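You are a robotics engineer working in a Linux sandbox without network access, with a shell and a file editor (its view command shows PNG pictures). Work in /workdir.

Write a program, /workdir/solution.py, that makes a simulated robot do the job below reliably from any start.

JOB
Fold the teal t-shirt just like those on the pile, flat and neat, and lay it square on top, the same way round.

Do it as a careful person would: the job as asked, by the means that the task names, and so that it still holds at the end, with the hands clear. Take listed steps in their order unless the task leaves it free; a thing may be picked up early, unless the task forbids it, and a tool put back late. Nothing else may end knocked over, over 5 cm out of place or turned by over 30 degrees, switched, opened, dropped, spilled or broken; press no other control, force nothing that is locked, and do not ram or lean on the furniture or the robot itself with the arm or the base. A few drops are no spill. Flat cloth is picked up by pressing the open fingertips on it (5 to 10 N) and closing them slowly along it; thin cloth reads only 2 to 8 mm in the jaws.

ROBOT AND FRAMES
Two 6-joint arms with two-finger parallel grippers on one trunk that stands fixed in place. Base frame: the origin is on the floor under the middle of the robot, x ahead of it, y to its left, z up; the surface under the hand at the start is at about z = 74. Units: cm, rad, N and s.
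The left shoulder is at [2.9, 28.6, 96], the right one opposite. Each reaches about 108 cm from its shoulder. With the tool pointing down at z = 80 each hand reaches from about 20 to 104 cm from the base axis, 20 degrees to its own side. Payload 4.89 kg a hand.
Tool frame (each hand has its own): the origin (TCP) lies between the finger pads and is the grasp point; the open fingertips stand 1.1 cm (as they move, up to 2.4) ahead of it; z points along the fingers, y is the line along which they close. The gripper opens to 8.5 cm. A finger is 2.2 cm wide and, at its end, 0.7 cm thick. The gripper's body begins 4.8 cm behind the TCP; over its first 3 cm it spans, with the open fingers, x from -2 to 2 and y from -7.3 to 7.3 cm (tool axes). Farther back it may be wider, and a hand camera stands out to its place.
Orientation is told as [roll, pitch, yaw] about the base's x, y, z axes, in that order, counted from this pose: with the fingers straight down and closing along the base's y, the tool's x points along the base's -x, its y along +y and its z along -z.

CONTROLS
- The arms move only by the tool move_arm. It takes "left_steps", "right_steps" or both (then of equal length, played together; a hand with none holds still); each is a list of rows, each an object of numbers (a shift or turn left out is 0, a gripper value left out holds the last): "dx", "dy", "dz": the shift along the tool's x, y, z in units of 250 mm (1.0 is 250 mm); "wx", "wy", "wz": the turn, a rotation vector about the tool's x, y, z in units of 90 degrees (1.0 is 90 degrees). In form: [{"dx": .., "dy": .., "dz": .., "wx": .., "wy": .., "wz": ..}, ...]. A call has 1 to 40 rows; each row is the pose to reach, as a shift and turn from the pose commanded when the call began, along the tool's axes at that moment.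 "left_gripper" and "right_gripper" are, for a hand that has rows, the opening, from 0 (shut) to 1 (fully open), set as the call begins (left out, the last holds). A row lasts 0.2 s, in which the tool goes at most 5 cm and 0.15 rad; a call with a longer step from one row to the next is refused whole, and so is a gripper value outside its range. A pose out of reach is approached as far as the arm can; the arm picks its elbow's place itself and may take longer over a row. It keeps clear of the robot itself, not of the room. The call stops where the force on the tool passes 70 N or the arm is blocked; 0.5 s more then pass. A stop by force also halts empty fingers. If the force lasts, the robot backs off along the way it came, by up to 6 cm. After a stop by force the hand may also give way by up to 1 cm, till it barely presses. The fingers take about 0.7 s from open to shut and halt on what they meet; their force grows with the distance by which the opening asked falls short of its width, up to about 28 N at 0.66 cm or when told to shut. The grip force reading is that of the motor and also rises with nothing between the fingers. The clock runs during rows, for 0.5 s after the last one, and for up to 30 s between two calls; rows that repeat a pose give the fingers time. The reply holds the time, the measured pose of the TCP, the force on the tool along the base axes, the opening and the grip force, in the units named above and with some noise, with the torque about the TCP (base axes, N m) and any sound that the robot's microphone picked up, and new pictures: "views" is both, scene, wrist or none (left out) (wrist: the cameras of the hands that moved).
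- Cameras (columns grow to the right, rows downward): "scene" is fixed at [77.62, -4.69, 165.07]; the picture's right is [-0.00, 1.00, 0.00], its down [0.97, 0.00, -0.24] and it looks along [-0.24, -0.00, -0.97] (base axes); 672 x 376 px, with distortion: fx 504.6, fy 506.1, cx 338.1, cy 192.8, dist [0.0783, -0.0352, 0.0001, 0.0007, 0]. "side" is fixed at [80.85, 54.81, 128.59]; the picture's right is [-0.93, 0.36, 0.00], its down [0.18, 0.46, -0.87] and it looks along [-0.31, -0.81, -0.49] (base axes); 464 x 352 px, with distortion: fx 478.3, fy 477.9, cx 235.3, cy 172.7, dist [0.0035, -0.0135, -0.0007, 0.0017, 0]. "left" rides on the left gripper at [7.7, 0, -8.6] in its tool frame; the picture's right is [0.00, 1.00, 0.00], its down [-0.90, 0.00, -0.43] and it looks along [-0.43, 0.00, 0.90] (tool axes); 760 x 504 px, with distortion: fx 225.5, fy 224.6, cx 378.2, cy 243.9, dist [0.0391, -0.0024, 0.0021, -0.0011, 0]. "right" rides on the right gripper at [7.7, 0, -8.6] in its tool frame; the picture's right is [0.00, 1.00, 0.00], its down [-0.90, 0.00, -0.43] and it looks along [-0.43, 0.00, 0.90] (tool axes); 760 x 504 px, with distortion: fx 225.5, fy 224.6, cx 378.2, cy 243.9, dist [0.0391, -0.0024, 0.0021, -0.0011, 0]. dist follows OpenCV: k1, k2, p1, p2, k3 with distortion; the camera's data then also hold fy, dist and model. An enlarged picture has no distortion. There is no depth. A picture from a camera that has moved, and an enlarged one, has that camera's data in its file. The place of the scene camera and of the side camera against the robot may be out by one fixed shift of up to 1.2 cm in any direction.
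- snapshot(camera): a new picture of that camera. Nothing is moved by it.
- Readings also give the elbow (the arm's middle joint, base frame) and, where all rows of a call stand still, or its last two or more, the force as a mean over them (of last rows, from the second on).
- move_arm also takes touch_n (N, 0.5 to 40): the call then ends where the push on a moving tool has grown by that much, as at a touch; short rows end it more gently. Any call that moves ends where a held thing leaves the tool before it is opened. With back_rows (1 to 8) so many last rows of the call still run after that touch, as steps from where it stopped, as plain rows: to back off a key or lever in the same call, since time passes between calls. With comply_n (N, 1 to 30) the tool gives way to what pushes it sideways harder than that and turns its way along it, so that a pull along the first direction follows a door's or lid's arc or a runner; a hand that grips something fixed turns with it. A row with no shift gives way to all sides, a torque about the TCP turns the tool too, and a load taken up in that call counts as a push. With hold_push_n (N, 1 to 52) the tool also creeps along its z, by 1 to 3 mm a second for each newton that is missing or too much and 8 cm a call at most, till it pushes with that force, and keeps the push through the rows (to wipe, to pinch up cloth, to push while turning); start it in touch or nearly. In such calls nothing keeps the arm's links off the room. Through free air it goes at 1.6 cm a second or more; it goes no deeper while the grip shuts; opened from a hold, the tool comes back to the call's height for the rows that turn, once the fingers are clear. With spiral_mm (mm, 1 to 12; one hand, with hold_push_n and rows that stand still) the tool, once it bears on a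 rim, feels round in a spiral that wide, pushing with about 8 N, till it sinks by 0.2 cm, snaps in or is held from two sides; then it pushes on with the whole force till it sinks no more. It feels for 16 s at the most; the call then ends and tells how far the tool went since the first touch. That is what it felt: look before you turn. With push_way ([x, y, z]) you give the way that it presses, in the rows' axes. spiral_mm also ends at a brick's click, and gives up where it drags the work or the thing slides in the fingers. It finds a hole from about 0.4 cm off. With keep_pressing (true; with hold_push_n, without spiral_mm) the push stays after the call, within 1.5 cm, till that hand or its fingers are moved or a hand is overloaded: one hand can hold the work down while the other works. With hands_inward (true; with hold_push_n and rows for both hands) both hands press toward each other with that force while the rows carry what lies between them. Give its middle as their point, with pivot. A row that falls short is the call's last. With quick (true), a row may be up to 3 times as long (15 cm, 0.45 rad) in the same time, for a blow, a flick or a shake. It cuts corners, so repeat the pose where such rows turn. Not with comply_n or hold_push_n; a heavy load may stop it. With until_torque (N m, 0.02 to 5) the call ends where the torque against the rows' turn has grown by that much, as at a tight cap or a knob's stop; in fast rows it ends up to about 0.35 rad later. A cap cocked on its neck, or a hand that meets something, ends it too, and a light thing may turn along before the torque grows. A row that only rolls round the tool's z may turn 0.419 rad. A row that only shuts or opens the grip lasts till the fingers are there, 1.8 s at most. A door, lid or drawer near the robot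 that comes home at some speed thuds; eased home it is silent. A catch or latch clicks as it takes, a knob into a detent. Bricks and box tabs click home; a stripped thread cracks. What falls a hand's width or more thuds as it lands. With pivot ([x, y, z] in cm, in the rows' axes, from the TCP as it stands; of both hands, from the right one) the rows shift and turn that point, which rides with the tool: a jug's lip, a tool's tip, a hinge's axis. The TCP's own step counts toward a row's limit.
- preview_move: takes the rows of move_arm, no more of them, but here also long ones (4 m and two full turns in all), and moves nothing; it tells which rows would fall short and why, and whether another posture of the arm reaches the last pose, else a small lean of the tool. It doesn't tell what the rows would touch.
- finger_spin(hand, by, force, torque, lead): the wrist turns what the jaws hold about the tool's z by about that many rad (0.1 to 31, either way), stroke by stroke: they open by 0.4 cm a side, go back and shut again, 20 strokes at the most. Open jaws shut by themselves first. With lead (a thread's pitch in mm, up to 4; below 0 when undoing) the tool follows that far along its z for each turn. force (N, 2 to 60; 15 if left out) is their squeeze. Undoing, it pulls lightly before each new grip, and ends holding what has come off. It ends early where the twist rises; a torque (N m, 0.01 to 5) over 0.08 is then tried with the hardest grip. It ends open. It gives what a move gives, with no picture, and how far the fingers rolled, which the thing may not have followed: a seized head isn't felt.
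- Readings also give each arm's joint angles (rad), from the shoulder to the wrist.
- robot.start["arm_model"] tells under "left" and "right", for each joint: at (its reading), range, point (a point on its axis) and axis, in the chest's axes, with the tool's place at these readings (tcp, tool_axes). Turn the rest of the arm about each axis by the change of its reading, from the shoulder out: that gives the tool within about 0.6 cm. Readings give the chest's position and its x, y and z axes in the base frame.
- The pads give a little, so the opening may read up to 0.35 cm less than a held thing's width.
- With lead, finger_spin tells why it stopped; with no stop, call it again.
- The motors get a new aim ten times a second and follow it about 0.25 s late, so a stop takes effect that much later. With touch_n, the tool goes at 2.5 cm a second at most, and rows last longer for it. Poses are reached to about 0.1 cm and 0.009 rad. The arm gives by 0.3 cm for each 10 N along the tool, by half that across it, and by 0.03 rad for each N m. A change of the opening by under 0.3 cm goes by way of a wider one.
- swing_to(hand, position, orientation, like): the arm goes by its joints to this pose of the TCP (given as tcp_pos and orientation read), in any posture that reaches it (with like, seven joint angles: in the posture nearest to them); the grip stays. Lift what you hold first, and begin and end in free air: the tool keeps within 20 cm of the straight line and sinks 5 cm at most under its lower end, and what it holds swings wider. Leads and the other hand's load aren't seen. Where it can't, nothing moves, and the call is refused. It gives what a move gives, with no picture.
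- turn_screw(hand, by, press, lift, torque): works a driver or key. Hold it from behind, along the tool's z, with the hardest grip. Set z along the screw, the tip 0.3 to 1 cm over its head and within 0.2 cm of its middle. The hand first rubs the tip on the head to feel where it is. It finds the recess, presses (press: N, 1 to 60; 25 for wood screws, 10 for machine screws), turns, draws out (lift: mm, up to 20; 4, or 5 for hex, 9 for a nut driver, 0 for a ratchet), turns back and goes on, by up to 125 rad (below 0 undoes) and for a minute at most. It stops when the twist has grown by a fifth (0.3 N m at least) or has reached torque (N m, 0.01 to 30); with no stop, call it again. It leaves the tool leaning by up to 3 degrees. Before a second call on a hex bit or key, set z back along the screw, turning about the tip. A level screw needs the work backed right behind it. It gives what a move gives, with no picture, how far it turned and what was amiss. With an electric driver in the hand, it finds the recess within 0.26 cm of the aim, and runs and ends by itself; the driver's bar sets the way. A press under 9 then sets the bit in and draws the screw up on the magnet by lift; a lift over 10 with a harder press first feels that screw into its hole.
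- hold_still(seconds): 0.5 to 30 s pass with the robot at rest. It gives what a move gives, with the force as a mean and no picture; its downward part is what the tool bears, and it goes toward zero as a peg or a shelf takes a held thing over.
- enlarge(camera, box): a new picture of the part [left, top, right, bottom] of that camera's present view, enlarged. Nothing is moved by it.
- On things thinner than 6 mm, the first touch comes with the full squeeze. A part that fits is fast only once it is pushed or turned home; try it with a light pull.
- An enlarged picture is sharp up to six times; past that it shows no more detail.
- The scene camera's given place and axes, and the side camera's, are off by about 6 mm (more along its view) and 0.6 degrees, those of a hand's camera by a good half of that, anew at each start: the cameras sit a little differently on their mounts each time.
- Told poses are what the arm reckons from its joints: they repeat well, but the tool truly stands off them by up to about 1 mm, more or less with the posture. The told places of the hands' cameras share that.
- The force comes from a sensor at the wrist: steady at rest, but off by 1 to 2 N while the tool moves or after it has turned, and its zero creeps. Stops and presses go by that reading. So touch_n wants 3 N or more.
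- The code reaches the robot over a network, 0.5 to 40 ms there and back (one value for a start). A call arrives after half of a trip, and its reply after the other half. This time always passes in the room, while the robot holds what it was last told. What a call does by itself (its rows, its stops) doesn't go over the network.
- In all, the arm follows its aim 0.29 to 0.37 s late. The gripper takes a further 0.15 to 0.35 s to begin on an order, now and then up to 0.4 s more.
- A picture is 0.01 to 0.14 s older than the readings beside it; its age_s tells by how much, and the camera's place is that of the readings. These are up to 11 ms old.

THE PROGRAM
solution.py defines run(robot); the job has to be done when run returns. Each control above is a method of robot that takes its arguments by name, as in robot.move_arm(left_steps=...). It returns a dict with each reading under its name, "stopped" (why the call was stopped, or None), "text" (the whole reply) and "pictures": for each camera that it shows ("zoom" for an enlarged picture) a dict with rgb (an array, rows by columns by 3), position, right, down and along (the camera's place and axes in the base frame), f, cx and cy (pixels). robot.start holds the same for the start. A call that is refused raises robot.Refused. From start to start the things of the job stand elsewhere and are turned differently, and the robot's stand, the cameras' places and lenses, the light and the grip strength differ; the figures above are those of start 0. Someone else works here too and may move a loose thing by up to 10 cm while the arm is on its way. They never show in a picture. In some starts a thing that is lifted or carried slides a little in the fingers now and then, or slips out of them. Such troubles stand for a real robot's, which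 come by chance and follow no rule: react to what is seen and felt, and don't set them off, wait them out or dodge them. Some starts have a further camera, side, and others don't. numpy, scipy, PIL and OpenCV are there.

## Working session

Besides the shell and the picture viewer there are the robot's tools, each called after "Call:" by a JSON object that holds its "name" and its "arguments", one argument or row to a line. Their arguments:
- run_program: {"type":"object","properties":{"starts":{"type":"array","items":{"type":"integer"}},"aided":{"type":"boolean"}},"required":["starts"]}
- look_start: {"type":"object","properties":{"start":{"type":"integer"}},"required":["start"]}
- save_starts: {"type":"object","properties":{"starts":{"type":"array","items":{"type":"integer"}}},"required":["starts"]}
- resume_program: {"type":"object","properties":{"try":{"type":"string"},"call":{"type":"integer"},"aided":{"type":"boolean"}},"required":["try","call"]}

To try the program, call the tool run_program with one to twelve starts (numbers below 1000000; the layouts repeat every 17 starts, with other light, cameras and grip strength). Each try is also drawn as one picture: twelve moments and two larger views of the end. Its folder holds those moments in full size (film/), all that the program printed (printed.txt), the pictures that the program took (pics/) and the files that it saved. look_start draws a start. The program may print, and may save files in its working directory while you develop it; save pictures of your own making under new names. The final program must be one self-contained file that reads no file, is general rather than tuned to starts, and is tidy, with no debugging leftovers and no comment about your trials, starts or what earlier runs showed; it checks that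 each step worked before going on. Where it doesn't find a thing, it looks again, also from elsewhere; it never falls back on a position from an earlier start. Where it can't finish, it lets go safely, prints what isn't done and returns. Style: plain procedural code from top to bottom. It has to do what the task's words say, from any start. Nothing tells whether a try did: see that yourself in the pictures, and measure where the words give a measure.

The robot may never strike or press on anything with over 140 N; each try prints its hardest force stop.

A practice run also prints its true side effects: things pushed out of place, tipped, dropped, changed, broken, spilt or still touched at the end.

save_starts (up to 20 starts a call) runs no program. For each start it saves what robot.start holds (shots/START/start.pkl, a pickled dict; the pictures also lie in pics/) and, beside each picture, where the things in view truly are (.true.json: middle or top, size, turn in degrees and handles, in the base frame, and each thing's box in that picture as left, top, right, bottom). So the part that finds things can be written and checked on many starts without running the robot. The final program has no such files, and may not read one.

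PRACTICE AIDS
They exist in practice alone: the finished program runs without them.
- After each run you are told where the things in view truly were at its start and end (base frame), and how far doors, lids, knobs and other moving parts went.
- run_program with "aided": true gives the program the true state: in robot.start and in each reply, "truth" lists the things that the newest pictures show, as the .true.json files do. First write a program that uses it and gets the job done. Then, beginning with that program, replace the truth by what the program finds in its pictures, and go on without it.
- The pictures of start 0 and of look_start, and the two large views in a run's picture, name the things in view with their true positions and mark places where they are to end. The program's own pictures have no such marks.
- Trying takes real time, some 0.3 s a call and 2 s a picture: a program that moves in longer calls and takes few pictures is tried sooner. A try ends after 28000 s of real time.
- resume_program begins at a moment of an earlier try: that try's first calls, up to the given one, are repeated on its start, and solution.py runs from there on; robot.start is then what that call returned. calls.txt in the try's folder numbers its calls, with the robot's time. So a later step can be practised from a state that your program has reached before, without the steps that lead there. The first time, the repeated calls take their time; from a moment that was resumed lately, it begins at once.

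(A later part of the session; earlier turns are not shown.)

```bash
cd /workdir; sed -n 420,1000p prog.py
```

```text
    if shirt['area'] < 600:
        above = tip_at(shirt['middle'] + [7, -1], 28, 0, (0.2, -0.05))
        shirt = find_shirt(take_pictures(robot, {'left': above, 'right': parked('right')})[:1], 0.5)
        if shirt is None:
            return
    from_middle = np.linalg.norm(shirt['outline'] - shirt['middle'], axis=1)
    from_arm = np.linalg.norm(shirt['outline'] - ARM_BASE['left'], axis=1)
    tip = shirt['outline'][np.argmax(from_middle + 0.3 * from_arm - 99 * (from_arm > 102))]
    place, inward = tip_grip(shirt, tip, V.get('first_in', 2.3))
    log('end', tip - shirt['middle'], inward)  #DEV
    yaw = jaw_yaw(left_of(inward), -0.4)
    if V.get('first_yaw') is not None: yaw = V['first_yaw']; place = place + [0, 0.8]  #DEV
    pinch(robot, {'left': (place, yaw)}, V.get('first_op', 5.2))


def parked(hand):
    return tip_at((45, 36 * SIDE[hand]), 28)


def drag_out(robot, hand):
    """Let the shirt hang from one hand, then draw it out across the table."""
    side = SIDE[hand]
    if np.linalg.norm(aim[OTHER[hand]][0] - parked(OTHER[hand])[0]) > 1:
        go_above(robot, {OTHER[hand]: parked(OTHER[hand])})
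    yaw = np.clip(hand_yaw(hand) + V.get('turn', 1.74) * side, -1.8, 1.8)
    return carry(robot, {hand: [shifted(hand, [0, 0, max(0.0, TABLE + 17 - aim[hand][0][2])]),
                                tip_at((44, -14 * side), 48, yaw), tip_at((39, -20 * side), 44, yaw),
                                tip_at((39, -8 * side), 35, yaw), tip_at((39, 24 * side), 3.5, yaw)]})


def hold_level(half, yaws, x, height, lean=0.0):
    """Both hands side by side across the lane."""
    return {hand: tip_at((x, lane() + side * half), height, yaws[hand], (lean, 0)) for hand, side in SIDE.items()}


def carry_level(robot, half, yaws, way, step=4.6):
    return carry(robot, {hand: [hold_level(half, yaws, *point)[hand] for point in way] for hand in SIDE}, step)


def lift_and_stretch(robot, toward, x, height):
    """Lift what both hands hold to hang across the lane and pull it taut.

    Returns half the distance between the hands and their yaws, or None if a hold is lost.
    """
    left, right = tip_xy('left'), tip_xy('right')
    middle = (left + right) / 2
    half = np.linalg.norm(left - right) / 2 - 1
    slant = np.arctan2(right[0] - left[0], left[1] - right[1])
    yaws = {hand: hand_yaw(hand) - slant for hand in SIDE}
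    goal = np.array([x, lane()])
    way = [(middle + 8 * toward, 0.4 * height, slant), ((middle + 8 * toward + goal) / 2, 0.85 * height, 0.6 * slant),
           (goal, height, 0.2 * slant), (goal, height, 0.0)]
    ways = {hand: [tip_at(centre + side * half * np.array([-np.sin(turn), np.cos(turn)]), level, yaws[hand] + turn)
                   for centre, level, turn in way] for hand, side in SIDE.items()}
    if not carry(robot, ways):
        return None
    move(robot, {hand: [pose] for hand, pose in hold_level(min(half + 9, 28), yaws, x, height).items()}, touch_n=3)
    if not all(holds(hand) for hand in SIDE):
        return None
    return (tip_xy('left')[1] - tip_xy('right')[1]) / 2 - 0.5, yaws


def lay_toward_robot(robot):
    """Stretch the shirt between the hands and lay it down, so that what hung lowest lies farthest."""
    hold = lift_and_stretch(robot, np.zeros(2), 58, 38)
    return hold is not None and carry_level(robot, *hold, [(66, 32), (54, 20), (35, 2)])


def lay_away(robot):  #DEV
    hold = lift_and_stretch(robot, np.zeros(2), 42, 38)  #DEV
    return hold is not None and carry_level(robot, *hold, [(30, 31), (42, 19), (60, 6)])  #DEV


def take_tip(robot, hand, shirt, tip):
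    place, inward = tip_grip(shirt, tip, V.get('tip_in', 1.5))
    slant = jaw_yaw(place - tip_xy(OTHER[hand]))
    return pinch(robot, {hand: (place, jaw_yaw(inward, slant - 0.3 * SIDE[hand]))}, V.get('tip_op', 4.0))


def open_out(robot, hand):
    """From one hand's hold, work toward holding both sleeves, which lays the hem bare.

    Hung by a sleeve, the shirt's lowest tip is the opposite corner; stretched between these
    two, the other sleeve hangs lowest. After a slip, a hand that still holds keeps its hold.
    """
    for attempt in range(2):
        if not drag_out(robot, hand):
            return
        free = OTHER[hand]
        shirt = find_shirt(take_pictures(robot, {free: tip_at((46, 14 * SIDE[free]), 32)}))
        if shirt is None:
            return
        tip = farthest(shirt, tip_xy(hand))
        log('tail', float(np.linalg.norm(tip - tip_xy(hand))))  #DEV
        if not take_tip(robot, free, shirt, tip):
            return
        if attempt or np.linalg.norm(tip - tip_xy(hand)) > 38:
            break
        let_go(robot, [hand])
        hand = free
    lay = lay_away if V.get('away') else lay_toward_robot
    if not lay(robot):
        return
    let_go(robot, [free])
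    shirt = find_shirt(take_pictures(robot, {free: tip_at((52, 6 * SIDE[free]), 40)}))
    if shirt is not None and find_hem(shirt) is None:
        tip = shirt['outline'][np.argmax(shirt['outline'] @ [-1 if V.get('away') else 1, V.get('tip_bias', 0.35) * SIDE[free]])]
        if take_tip(robot, free, shirt, tip) and not lay(robot):
            return
    let_go(robot, SIDE)


def lay_by_hem(robot, shirt, hem):
    """Hang the shirt by the corners of its hem and lay it down flat, collar nearest."""
    inward = hem[2]
    slant = np.arctan2(-hem[1][0], hem[1][1])
    across, up = to_frame(hem, shirt['outline'])
    grips = {}
    for hand, side in SIDE.items():
        out = min((side * across)[abs(up) < 2].max() - 1.8, BODY_WIDTH / 2 - 1.5)
        edge = up[abs(side * across - out) < 0.6].min()
        grips[hand] = to_table(hem, side * out, edge + 1.0), slant - side * QUARTER
    if not pinch(robot, grips):
        return
    hold = lift_and_stretch(robot, inward, 40, V.get('hang', 44))
    if V.get('film'): robot.snapshot(camera='scene')  #DEV
    if hold and carry_level(robot, *hold, V.get('lay', [(29, 41), (39, 31), (66, 4, -0.5), (70, 0.8, -0.5)]), 4):
        let_go(robot, SIDE)


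def spread(robot):
    """Work until the shirt lies flat and face down; returns its patch and frame, or None."""
    hem_tries = 0
    for _ in range(V.get('rounds', 14)):
        if readings['clock'] > V.get('limit', 1e9): return None  #DEV
        holding = [hand for hand in SIDE if holds(hand)]
        if holding:
            let_go(robot, holding[1:]) if holding[1:] else None
            open_out(robot, holding[0])
            hem_tries = 0
            continue
        shirt = find_shirt(overview(robot)) if readings['clock'] > 12 else None
        if shirt is None or shirt['outline'][:, 0].max() > 76:
            shirt = find_shirt(overview(robot, lean=0.3))
        if shirt is None:
            continue
        hem = find_hem(shirt)
        frame = hem and as_flat(shirt, hem)
        if frame and area_of(shirt['holes']) < 15:
            return shirt, frame
        if frame:
            # Face up: start again from the sleeve on the other side.
            pinch(robot, {'left': (outermost(shirt, frame, -1, 0.25, 26, 35), jaw_yaw(frame[1]))}, 4)
        elif hem and hem_tries < 2:
            hem_tries += 1
            lay_by_hem(robot, shirt, hem)
        else:
            grip_an_end(robot, shirt)
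    return None


# ---------------------------------------------------------------- folding

def look_flat(robot):
    shirt = find_shirt(overview(robot))
    hem = shirt and find_hem(shirt)
    frame = hem and as_flat(shirt, hem)
    return frame and (shirt, frame)


def smooth_sleeves(robot, shirt, frame):
    """Draw the sleeves out sideways, which also smooths the shoulders; returns the new patch and frame, or None."""
    for _ in range(V.get('pulls', 1)):
        ends = {hand: outermost(shirt, frame, side, V.get('pull_slope', 0.3), 28, 34) for hand, side in SIDE.items()}
        reach = {hand: abs(to_frame(frame, end)[0]) for hand, end in ends.items()}
        log('sleeves', *[np.array(to_frame(frame, end)) for end in ends.values()])  #DEV
        yaw = jaw_yaw(frame[1])
        if pinch(robot, {hand: (end, yaw) for hand, end in ends.items()}, 3.5):
            low = V.get('pull_h', 1.2)
            ways = {hand: [tip_at(end, low, yaw), tip_at(end + SIDE[hand] * max(25 - reach[hand], 1.5) * frame[1], low, yaw)]
                    for hand, end in ends.items()}
            carry(robot, {hand: way[:1] for hand, way in ways.items()})
            move(robot, {hand: way[1:] for hand, way in ways.items()}, touch_n=3)
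            let_go(robot, SIDE)
        flat = look_flat(robot)
        robot.enlarge(camera='left', box=[120, 0, 560, 290])  #DEV
        if not flat:
            return None
        shirt, frame = flat
    if V.get('drag'):  #DEV
        grips = {hand: (to_table(frame, side * (BODY_WIDTH / 2 - 1.8), 1.0), jaw_yaw(frame[2], -side * QUARTER)) for hand, side in SIDE.items()}  #DEV
        if pinch(robot, grips):  #DEV
            carry(robot, {hand: [tip_at(g[0] - 1 * frame[2], 1.2, g[1]), tip_at(g[0] - 4.5 * frame[2], 0.8, g[1])] for hand, g in grips.items()}, 2)  #DEV
            let_go(robot, SIDE)  #DEV
        flat = look_flat(robot)  #DEV
        robot.enlarge(camera='left', box=[120, 0, 560, 290])  #DEV
        return flat  #DEV
    return shirt, frame


def fold_over(robot, grips, inward, opening, lean):
    """Pinch the cloth and turn it over in an arc. grips: hand -> (place, yaw, point on the crease, last height)."""
    if not pinch(robot, {hand: grip[:2] for hand, grip in grips.items()}, opening, inward=inward):
        return False
    ways = {}
    for hand, (place, yaw, crease, end_height) in grips.items():
        start = place + inward * opening / 2
        radius = (crease - start) @ inward
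        ways[hand] = [tip_at(start + inward * radius * ((1 - np.cos(np.pi * part)) / 2 + part),
                             V.get('rise', 0.8) * radius * np.sin(np.pi * part) + end_height * np.sqrt(part), yaw, -inward * lean * part)
                      for part in np.arange(1, 9) / 8]
    arrived = carry(robot, ways, 3)
    let_go(robot, grips, 3)
    return arrived


def fold_side(robot, shirt, frame, hand):
    """Fold one side and its sleeve onto the back; returns the new patch and frame, or None."""
    side = SIDE[hand]
    crease = pile['width'] / 2 + V.get('crease', -0.2)
    yaw = jaw_yaw(frame[1])
    grips = {hand: (outermost(shirt, frame, side, 0.25, 26, 35), yaw, to_table(frame, side * crease, 0), 1.8),
             OTHER[hand]: (outermost(shirt, frame, side, -0.5, 1.5, 4), yaw, to_table(frame, side * (crease - V.get('taper', 0.5)), 0), 1.0)}
    staying = shirt['outline'][side * to_frame(frame, shirt['outline'])[0] < 6]
    fold_over(robot, grips, -side * frame[1], V.get('side_op', 3.0), V.get('side_lean', 0.5))
    shirt = find_shirt(overview(robot), 0.6)
    if shirt is None:
        return None
    frame = follow(frame, staying, shirt)
    reach = side_reach(shirt, frame, np.arange(2, 38, 2))[side < 0]
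    log('side', reach)  #DEV
    return (shirt, frame) if abs(reach - crease).max() < V.get('tol', 2.0) else None


def fold_hem_up(robot, shirt, frame):
    """Fold the strip in two, hem onto the shoulders; returns the packet's frame, width and length, or None."""
    across, up = to_frame(frame, shirt['outline'])
    crease = to_table(frame, 0, SHIRT_LENGTH - pile['length'] - V.get('longer', 0.4))
    left, right = side_reach(shirt, frame, [2.5])
    half = max((left[0] + right[0]) / 2 - 2, 6.5)
    grips = {}
    for hand, side in SIDE.items():
        out = (left[0] - right[0]) / 2 + side * half
        edge = np.min(up[abs(across - out) < 1], initial=2.0)
        grips[hand] = to_table(frame, out, edge + 0.9), jaw_yaw(frame[2], -side * QUARTER), crease, 2.4
    fold_over(robot, grips, frame[2], V.get('cross_op', 3.5), V.get('cross_lean', 0.5))
    packet = find_shirt(overview(robot), 1.2)
    if packet is None:
        return None
    across, up = to_frame(frame, packet['outline'])
    left, right = side_reach(packet, frame, np.linspace(up.min() + 3, up.max() - 6, 6))
    length = np.ptp(up)
    log('packet', length, left, right, float(np.ptp(across)))  #DEV
    if abs(length - pile['length']) > V.get('tol', 2.0) or abs(np.ptp(across) - pile['width']) > V.get('tol', 2.0) + 0.3:
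        return None
    middle = (left - right)[0] / 2
    edge = np.median(up[(abs(across - middle) < 7) & (up < up.min() + 4)])
    return (to_table(frame, middle, edge), frame[1], frame[2]), (left + right)[0], up.max() - edge


# ---------------------------------------------------------------- laying it on the pile

def slide_pile(robot, by):
    """Push the pile along its length, with the left hand's open fingers against its lowest shirt."""
    frame = pile['frame']
    way = np.sign(by)
    start = -way * (pile['length'] / 2 + 1)

    def pushing(up, height):
        position, axes = tip_at(to_table(frame, 0, up), height, jaw_yaw(frame[1]), (0.55 if way > 0 else 0.05) * frame[2])
        return position + (FINGERTIP - OPEN_FINGERTIP) * axes[:, 2], axes

    low = 0.9 if way > 0 else 0.4
    go_above(robot, {'left': pushing(start - 3 * way, 12)})
    move(robot, {'left': [pushing(start - 3 * way, 8)]}, FULL_OPENING)
    move(robot, {'left': [pushing(start - 3 * way, low), pushing(start + by, low), pushing(start + by - 3 * way, low)]}, step=1.5)
    pile['frame'] = to_table(frame, 0, by), frame[1], frame[2]
    pile['flowers'] = pile['flowers'] + by * frame[2]


def out_of_reach():
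    """How far the pile must come, along its length, for the right hand to get over its far corner."""
    corner = to_table(pile['frame'], 2.5 - pile['width'] / 2, pile['length'] / 2 - 1.5) - ARM_BASE['right']
    return max(0.0, corner @ pile['frame'][2] - np.sqrt(RIGHT_REACH ** 2 - (corner @ pile['frame'][1]) ** 2))


def scoop(robot, frame, half):
    """Slide one finger of each hand under a corner of the packet's folded edge and close on it."""
    def lower_fingers(way):
        ways = {}
        for hand, side in SIDE.items():
            inward = np.cos(SLANT) * frame[2] - side * np.sin(SLANT) * frame[1]
            ways[hand] = []
            for short, height, half_opening in way:
                position, axes = tip_at(to_table(frame, side * half, BITE) - short * inward, height,
                                        jaw_yaw(inward, QUARTER), 0.75 * inward)
                ways[hand].append((position + axes[:, 1] * np.sign(axes[2, 1]) * (half_opening + 0.7), axes))
        return ways

    move(robot, lower_fingers([(6.5, 9, 2.2)]), 4.4)
    move(robot, lower_fingers([(6, 0.3, 2.2), (4.5, 0, 2.2), (0, 0, 2.2)]), step=2)
    move(robot, lower_fingers([(0, 0, half_opening) for half_opening in (2.2, 2.2, 1.5, 0.8, 0.6, 0.6)]), 0)
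    return all(holds(hand) for hand in SIDE)


def packet_ways(middle, forward, half, way):
    """Both hands on the corners of the packet's folded edge. way: (ahead of middle, height, lean) for each point."""
    ways = {}
    for hand, side in SIDE.items():
        ways[hand] = []
        for ahead, height, lean in way:
            axes = tool_axes(jaw_yaw(forward, QUARTER), lean * forward) @ Rotation.from_euler('y', side * SLANT).as_matrix()
            tip = np.r_[middle + ahead * forward + side * half * left_of(forward), TABLE + height]
            ways[hand].append((tip - FINGERTIP * axes[:, 2], axes))
    return ways


def lay_on_pile(robot, frame, width, length):
    """Hang the packet by its folded edge and lay it on the pile, which turns its front up."""
    half = width / 2 - V.get('corner_in', 2.5)
    if not scoop(robot, frame, half):
        return False
    half += V.get('taut', -0.2)
    top = pile['height']
    hanging = length - BITE
    clear = top + hanging + 3.5
    if not carry(robot, packet_ways(frame[0], -frame[2], half, [(-4, 6, -0.7), (-9, 14, -0.4), (-14, clear, 0)]), 3):
        return False
    centre, _, forward = pile['frame']
    far, near = length / 2 + V.get('over', -1.0), length / 2 - hanging
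    if not carry(robot, packet_ways(centre, forward, half, [(far - 10, clear, 0.8), (far, clear - 2, 1.2)]), 3.5):
        return False
    if V.get('film'): robot.snapshot(camera='scene')  #DEV
    way = [(far, top + hanging - 1.5, 1.2), (far - 4, top + hanging - 6, 1.15), (near + 2.5, top + 3.5, 0.9), (near, top + 1.4, 0.8)]
    arrived = carry(robot, packet_ways(centre, forward, half, way), 2.5)
    if V.get('film'): robot.snapshot(camera='scene')  #DEV
    let_go(robot, SIDE, 2.5)
    move(robot, packet_ways(centre, forward, half + 2, [(near - 5, top + 1.8, 0.7), (near - 5, top + 10, 0.3)]))
    go_above(robot, {'right': parked('right')})
    return arrived


def check_pile(robot):
    pictures = take_pictures(robot, {'left': tip_at(pile['frame'][0] + [3, 0], 34)})
    found = find_pile(pictures, pile['height'] + 1)
    robot.enlarge(camera='left', box=[250, 60, 510, 290])  #DEV
    if found is None:
        return False
    log('END', found['width'], found['length'], np.array(to_frame(pile['frame'], found['frame'][0])), np.array(to_frame(pile['frame'], found['flowers'])))  #DEV
    return True


def finish(robot, shirt, frame):
    flat = smooth_sleeves(robot, shirt, frame)
    if flat is None:
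        return 'sleeves'
    shirt, frame = flat
    for hand in SIDE:
        folded = fold_side(robot, shirt, frame, hand)
        if folded is None:
            return 'side'
        shirt, frame = folded
    robot.enlarge(camera='left', box=[170, 0, 470, 290])  #DEV
    packet = fold_hem_up(robot, shirt, frame)
    if packet is None:
        return 'cross'
    robot.enlarge(camera='left', box=[200, 0, 460, 200])  #DEV
    measure_pile(robot)
    drawn_in = out_of_reach() + V.get('force_slide', 0)
    if drawn_in:
        slide_pile(robot, -drawn_in - 1)
        measure_pile(robot)
    go_above(robot, {hand: tip_at(packet[0][0] + [8, 16 * side], 22, QUARTER + side * SLANT) for hand, side in SIDE.items()})
    if not lay_on_pile(robot, *packet):
        return 'carry'
    neat = check_pile(robot)
    if drawn_in:
        slide_pile(robot, drawn_in + 1)
        neat = check_pile(robot)
    return 'done' if neat else 'not neat'


def run(robot):
    readings.update(robot.start)
    for hand in SIDE:
        aim[hand] = measured_pose(hand)
    variant(robot)  #DEV
    if not survey(robot):
        print('no pile')
        return
    flat = spread(robot)
    if flat is None:
        print('not flat')
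        return
    robot.enlarge(camera='left', box=[120, 0, 560, 290])  #DEV
    print(finish(robot, *flat), readings['clock'])
```

```bash
cd /workdir; cat dev.py; sed -n 1,140p exp.py; cat fake2.py; cat tmp/stuck.py; cat tmp/reach.py; cat kin.py
```

```text
def variant(robot):
    import json
    L = [53.31,53.79,62.7,53.92,67.02,49.31,57.32,49.78,62.07,56.0,60.56,63.45,59.98,59.37,58.88,67.13,67.71]
    k = int(np.argmin(np.abs(np.array(L) - robot.start['left_tcp_pos'][0])))
    vs = json.load(open('/workdir/tmp/variants.json'))
    V.update(vs['all']); V.update(vs.get(str(k), {}))
    log('variant', k, V)


def setpile(c=(68.2, 44.6), yaw=-87):
    u = np.array([np.cos(np.radians(yaw + 90)), np.sin(np.radians(yaw + 90))]); c = np.array(c)
    pile.update(frame=(c, left_of(u), u), width=18.9, length=22.9, height=4.2, flowers=c - 4.4 * u)


def see(robot):
    shirt = find_shirt(overview(robot)); hem = find_hem(shirt)
    frame = hem and as_flat(shirt, hem)
    if not frame and hem: frame = hem[0], -left_of(hem[2]), hem[2]
    return shirt, frame


def untuck2(robot, shirt, frame, H=7, sweep=6, inset=1.0, op=3.5, first=1.0, push=0):
    across, up = to_frame(frame, shirt['outline'])
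    spots = {}
    for hand, side in SIDE.items():
        band = abs(up - V.get('level', 31)) < 1
        spots[hand] = side * ((side * across)[band].max() - inset), V.get('level', 31)
    if not pinch(robot, {h: (to_table(frame, *s), jaw_yaw(frame[1])) for h, s in spots.items()}, op): return
    way = [(first, H), (first + 0.4 * sweep, 0.45 * H), (first + sweep, 1.3)] + ([(first + sweep, 0.5), (first + sweep - push, 0.5)] if push else [])
    carry(robot, {h: [tip_at(to_table(frame, s[0] - SIDE[h] * i, s[1]), z, jaw_yaw(frame[1])) for i, z in way] for h, s in spots.items()}, 2.5)
    if V.get('film'): robot.snapshot(camera='scene')
    let_go(robot, SIDE)


def exp1(robot):
    shirt, frame = see(robot)
    untuck2(robot, shirt, frame, **V.get('u', {}))
    shirt, frame = see(robot)
    robot.enlarge(camera='left', box=[120, 0, 560, 290])


def exp2(robot):
    shirt = find_shirt(overview(robot)); hem = find_hem(shirt)
    across, up = to_frame(hem, shirt['outline'])
    grips = {}
    for hand, side in SIDE.items():
        out = min((side * across)[abs(up) < 2].max() - 1.8, BODY_WIDTH / 2 - 1.5)
        edge = up[abs(side * across - out) < 0.6].min()
        grips[hand] = to_table(hem, side * out, edge + 1.0), -side * QUARTER
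    pinch(robot, grips)
    half = np.linalg.norm(grips['left'][0] - grips['right'][0]) / 2
    yaws = {h: g[1] for h, g in grips.items()}
    for way in V['ways']:
        carry_level(robot, half, yaws, way, 4.5)
        if way is not V['ways'][-1]: robot.snapshot(camera='scene')
    let_go(robot, SIDE)
    see(robot)
    robot.enlarge(camera='left', box=[120, 0, 560, 290])


def exp3(robot):
    shirt, frame = see(robot)
    a, lv = V['at']
    yaws = {h: jaw_yaw(frame[2], -s * QUARTER) if V.get('along', 1) else jaw_yaw(frame[1]) for h, s in SIDE.items()}
    pinch(robot, {h: (to_table(frame, s * a, lv), yaws[h]) for h, s in SIDE.items()}, V.get('op', 3.5))
    for way in V['ways']:
        carry(robot, {h: [tip_at(to_table(frame, s * p[0], lv + p[1]), p[2], yaws[h]) for p in way] for h, s in SIDE.items()}, 2.5)
        if way is not V['ways'][-1]: robot.snapshot(camera='scene')
    let_go(robot, SIDE)
    see(robot)
    robot.enlarge(camera='left', box=[120, 0, 560, 290])


def lay_by_shoulders(robot, shirt):
    x, y = shirt['outline'].T
    collar = y[x > x.max() - 2.5]
    middle = (collar.max() + collar.min()) / 2
    grips = {}
    for hand, side in SIDE.items():
        out = side * (y - middle)
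        i = np.argmax(np.where((out > 8) & (out < V.get('sh_a', 17)), x + 0.9 * out, -np.inf))
        log('shoulder', out[i], x.max() - x[i])
        grips[hand] = shirt['outline'][i] - [0.8, 0.8 * side], -side * QUARTER
    if not pinch(robot, grips, V.get('sh_op', 3.5)):
        return
    hold = lift_and_stretch(robot, np.array([-1.0, 0]), 66, 41)
    robot.snapshot(camera='scene')
    if not hold: return
    half, yaws = hold
    for way in V['sh_ways']:
        if not carry(robot, {h: [hold_level(half - p[3], yaws, *p[:3])[h] for p in way] for h in SIDE}, 4): return
        if way is not V['sh_ways'][-1]: robot.snapshot(camera='scene')
    let_go(robot, SIDE)


def exp4(robot):
    exp2(robot)
    exp5(robot)


def exp5(robot):
    lay_by_shoulders(robot, find_shirt(overview(robot)))
    see(robot)
    robot.enlarge(camera='left', box=[120, 0, 560, 290])


def pull_sleeves(robot, shirt, frame):
    across, up = to_frame(frame, shirt['outline'])
    spots = {}
    for hand, side in SIDE.items():
        i = np.argmax(np.where((up > 27) & (up < 33), side * across + 0.15 * up, -np.inf))
        spots[hand] = across[i] - side * 0.6, up[i]
    yaw = jaw_yaw(frame[1])
    if not pinch(robot, {h: (to_table(frame, *s), yaw) for h, s in spots.items()}, 3.0): return
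    carry(robot, {h: [tip_at(to_table(frame, *s), 2.5, yaw), tip_at(to_table(frame, s[0] + SIDE[h] * 0.5, 31), 2.5, yaw)] for h, s in spots.items()})
    move(robot, {h: [tip_at(to_table(frame, SIDE[h] * 26, 31), 1.2, yaw)] for h in SIDE}, touch_n=3)
    let_go(robot, SIDE)


def exp6(robot):
    pull_sleeves(robot, *see(robot))
    see(robot)
    robot.enlarge(camera='left', box=[120, 0, 560, 290])


def exp7(robot):
    pile.update(width=18.4, length=22.2)
    print(finish(robot, *see(robot)))


_run = run


def run(robot):
    readings.update(robot.start)
    for hand in SIDE:
        aim[hand] = measured_pose(hand)
    variant(robot)
    if not V.get('exp'): return _run(robot)
    setpile(*V.get('pile', ()))
    globals()[V['exp']](robot)
"""Dry run with drawn pictures: scripted cloth outlines, reach model, no physics."""
import pickle, json, sys, os, numpy as np, cv2, kin
from scipy.spatial.transform import Rotation as Rot
PILES={0:(74.4,35.5,-89),1:(80,44.5,-68),2:(61.9,40,-78),3:(72.1,29.9,-121),4:(76.2,45.7,-98),5:(68.2,44.6,-87),6:(63.2,35.1,-81),7:(66.6,40.9,-114),8:(71.3,43.9,-70),9:(77.8,37.1,-110),10:(62.8,37.4,-61),11:(63.7,39.5,-67),12:(70.5,28.4,-73),13:(60.9,33.8,-105),14:(57.2,50.2,-90),15:(57.3,48.7,-100),16:(71.9,44.5,-67)}
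half=[(0,1.1),(3,0.8),(5.2,0),(6.3,1.4),(10,3.2),(13.7,4.7),(17,6.2),(19.5,12),(18,20),(15.8,19),(15.8,42),(0,42)]
def flat(l=99,r=99,n=99,y0=0):
    P=np.array(half+[(-a,d) for a,d in half[::-1]]); return np.c_[29.5+np.minimum(P[:,1],n),y0+np.clip(P[:,0],-r,l)]
def stages(y0):
  return [[(84.7,-12.3),(84.7,-7.3),(80.5,-7),(82.5,-3),(82,3),(74,5),(68,4),(63.5,-2),(67,-5),(63,-9),(68,-10),(73,-16),(80.5,-12.5)],
  [(38,25),(41,25),(54,-20),(50,-17),(44,-21),(36,-20),(31,-5)],
  [(33,22),(33,-21),(51,-8),(50,-11),(60,-10),(58,12),(48,19)],
  [(33,23),(33,-22),(39,-18),(56,-21),(62,9),(40,14)],
  flat(y0=y0),flat(y0=y0),flat(y0=y0),flat(9.4,y0=y0),flat(9.4,9.4,y0=y0),flat(9.4,9.4,22.9,y0=y0),[]]
class Refused(Exception): pass
class Fake:
    Refused=Refused
    def __init__(s,n,y0=0):
        s.start=pickle.load(open(f'/workdir/shots/{n}/start.pkl','rb')); s.st=dict(s.start); s.k=n
        s.q={h:np.array(s.start[h+'_joint angles'])[kin.J] for h in ('left','right')}; s.n=0; s.stage=0; s.polys=stages(y0)
    def picture(s,h):
        p=dict(s.start['pictures'][h]); p0=np.array(s.st[h+'_tcp_pos']); R=Rot.from_euler('xyz',s.st[h+'_orientation']).as_matrix()@kin.DOWN
        p.update(position=p0+R@[7.7,0,-8.6],right=R@[0,1,0],down=R@[-0.9028,0,-0.43],along=R@[-0.43,0,0.9028])
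        import vis
        im=np.zeros((504,760,3),np.uint8); im[:]=(200,160,110)
        def draw(P,z,c):
            P=np.array(P,float); P=np.vstack([np.linspace(a,b,8) for a,b in zip(P,np.roll(P,-1,0))])
            uv=vis.project(dict(p,dist=np.array(p['dist'])),np.c_[P,P[:,0]*0+z]); uv=uv[np.isfinite(uv).all(1)]
            if len(uv): cv2.fillPoly(im,[(uv*16).astype(np.int32)],c,cv2.LINE_AA,4)
        x,y,a=PILES[s.k]; a=np.radians(a+90); u=np.array([np.cos(a),np.sin(a)]); e=np.array([-u[1],u[0]]); T=lambda a,d: np.array([x,y])+a*e+(11.45-d)*u
        for z in (75,76,77,78.2): draw([T(*q) for q in [(0,1.1),(5.2,0),(9.4,3),(9.4,22.9),(-9.4,22.9),(-9.4,3),(-5.2,0)]],z,(50,150,145))
        for a,d,r in ((0,15.2,4.3),(4.6,19,2.2),(-4.6,19,2.4)): draw([T(a+r*np.cos(t),d+r*np.sin(t)) for t in np.arange(12)*np.pi/6],78.2,(240,210,220))
        P=s.polys[min(s.stage,len(s.polys)-1)]
        if len(P): draw(P,74.3 if s.stage<9 else 75.2,(50,150,145))
        p['rgb']=im; return p
    def move_arm(s,**a):
        n=0; s.n+=1; closed=False
        for h in ('left','right'):
            rows=a.get(h+'_steps')
            if not rows: continue
            assert len(rows)<=40
            p0=np.array(s.st[h+'_tcp_pos']); R0=Rot.from_euler('xyz',s.st[h+'_orientation']).as_matrix()@kin.DOWN
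            pp,RR=p0,R0; worst=0
            if a.get('touch_n') and abs(rows[-1]['dz'])<0.01: rows=rows[:1]; s.stop=True
            for r in rows:
                p=p0+R0@np.array([r['dx'],r['dy'],r['dz']])*25; R=R0@Rot.from_rotvec(np.array([r['wx'],r['wy'],r['wz']])*np.pi/2).as_matrix()
                assert np.linalg.norm(p-pp)<5.01 and Rot.from_matrix(RR.T@R).magnitude()<0.151
                pp,RR=p,R; s.q[h],e=kin.ik(h,p,R,s.q[h]); worst=max(worst,e)
            if worst>0.2: print('call',s.n,'stage',s.stage,h,'short by %.1f'%worst,p.round(),s.q[h].round(2))
            s.st[h+'_tcp_pos']=list(p.round(2).tolist()); s.st[h+'_orientation']=list(Rot.from_matrix(R@kin.DOWN).as_euler('xyz')); n=len(rows)
            s.st[h+'_contact_force']=[0,0,7]
            if h+'_gripper' in a:
                g=a[h+'_gripper']; closed|=g==0 and s.st[h+'_opening']>1
                s.st[h+'_opening']=max(0.3,g*8.5); s.st[h+'_finger_force']=20*(g==0)
        s.stage+=closed
        s.st['clock']+=n*0.2+0.5+1.0*closed; s.st['stopped']='touch' if a.get('touch_n') else None; s.st['text']=''
        s.st['pictures']={h:s.picture(h) for h in ('left','right') if a.get(h+'_steps')} if a.get('views') else {}
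        return dict(s.st)
    def enlarge(s,**a): return dict(s.st)
    def snapshot(s,camera): return dict(s.st,pictures={camera:s.picture(camera)} if camera in ('left','right') else {})
if __name__=='__main__':
    import importlib, solution
    os.chdir('/workdir/tmp'); open('log.txt','w')
    for n in map(int,sys.argv[1].split(',')):
        importlib.reload(solution); f=Fake(n,{3:-5,12:-5}.get(n,0)); solution.run(f); print(n,f.n,'calls')
import sys; sys.path.insert(0,'/workdir')
import numpy as np, kin, prog as P, fake2
print(np.array(kin.AM['left']['range']).round(2).tolist())
print(np.array(kin.AM['left']['point']).round(1).tolist(),np.round(kin.AM['left']['tcp'],1))
def show(name,pos,yawdeg,lean):
    u=np.array([np.cos(np.radians(yawdeg)),np.sin(np.radians(yawdeg))])
    R=P.packet_ways(np.zeros(2),u,7,[(0,0,lean)])['left'][0][1]
    print(name); kin.follow('left',[((50,20,104),P.tool_axes(1.57)),(pos,R)])
show('1 stuck',(49.39,42.48,81.31),22,0.72)
show('10 stuck',(52.25,41.46,82.48),29,0.88)
show('8 stuck',(49.99,43.74,80.5),18,0.79)
show('2 stuck',(45.24,46.35,81.1),12,0.72)
show('16 stuck',(48.64,45.65,80.66),24,0.73)
show('14 ok',(42.7,61,81),0,0.7)
show('7 ok',(57.7,56,81),-24,0.7)
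show('12 ok',(53,33.5,81),17,0.7)
import sys; sys.path.insert(0,'/workdir')
import numpy as np, kin, prog as P, fake2
for k,(x,y,a) in fake2.PILES.items():
    u=np.array([np.cos(np.radians(a+90)),np.sin(np.radians(a+90))]); c=np.array([x,y])
    out=[]
    for lean in (1.0,1.2,1.4,1.57):
        q=np.array([0.6,1.2,0.8,2.8,1.5,-1.2]); best=None
        for far in np.arange(-8,14,0.5):
            p,R=P.packet_ways(c,u,6.8,[(far,23,lean)])['right'][0]
            q,e=kin.ik('right',p,R,q)
            if e>0.1 and best is not None: break
            if e<0.1: best=far; qq=q.copy()
        d=np.linalg.norm(c+best*u-6.8*P.left_of(u)-P.ARM_BASE['right'])
        out.append((float(best),round(float(d),1),round(float(qq[3]),1)))
    o2=[]
    for lean in (0.8,0.6,0.45,0.3):
        q=np.array([-0.8,0.5,2.2,2.5,0.8,0.4])
        p,R=P.packet_ways(c,u,6.8,[(-9,5.6,lean)])['left'][0]; p=p-3*R[:,2]
        q,e=kin.ik('left',p,R,q); w=kin.fk('left',q)[2][3]
        o2.append(round(float(np.linalg.norm(w-[6,42,96])),0))
    print(k,(x,y,a+90),out,o2)
import numpy as np, pickle
from scipy.spatial.transform import Rotation as Rot
from scipy.optimize import least_squares
AM=pickle.load(open('/workdir/shots/0/start.pkl','rb'))['arm_model']
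J=[0,1,3,4,5,6]
DOWN=np.diag([-1.,1,-1])
def ori(yaw=0,pitch=0,roll=0): return Rot.from_euler('xyz',[roll,pitch,yaw]).as_matrix()@DOWN
def fk(h,q):
    m=AM[h]; R=np.eye(3); t=np.zeros(3); pts=[]
    for j,a in zip(J,q):
        p=np.array(m['point'][j]); pts.append(R@p+t+[0,0,96])
        r=Rot.from_rotvec(np.array(m['axis'][j])*(a-m['at'][j])).as_matrix()
        t=t+R@(p-r@p); R=R@r
    return R@np.array(m['tcp'])+t+[0,0,96], R@np.array(m['tool_axes']).T, pts
def ik(h,p,R,q0=None):
    m=AM[h]
    if q0 is None: q0=np.array(m['at'])[J]
    rg=np.array(m['range'])[J]
    def f(q):
        a,b,_=fk(h,q); return np.r_[a-p,30*Rot.from_matrix(b.T@R).as_rotvec()]
    s=least_squares(f,np.clip(q0,rg[:,0]+1e-3,rg[:,1]-1e-3),bounds=(rg[:,0],rg[:,1]),max_nfev=40)
    return s.x,np.linalg.norm(s.fun)
def follow(h,poses,q=None,n=6,show=True):
    if q is None: q=np.array(AM[h]['at'])[J]
    for p,R in poses:
        p=np.array(p,float); a,b,_=fk(h,q); w=Rot.from_matrix(b.T@R).as_rotvec(); worst=0
        for t in np.arange(1,n+1)/n:
            q,e=ik(h,a+(p-a)*t,b@Rot.from_rotvec(w*t).as_matrix(),q); worst=max(worst,e)
        pts=fk(h,q)[2]
        if show: print(h,p,'q',q.round(2),'err %.1f worst %.1f'%(e,worst),'elbow',pts[2].round(),'w1',pts[3].round(),'w2',pts[4].round())
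    return q
def frame(z,x):
    z=np.array(z,float);z/=np.linalg.norm(z);x=np.array(x,float);x-=z*(x@z);x/=np.linalg.norm(x)
    return np.stack([x,np.cross(z,x),z],1)
```

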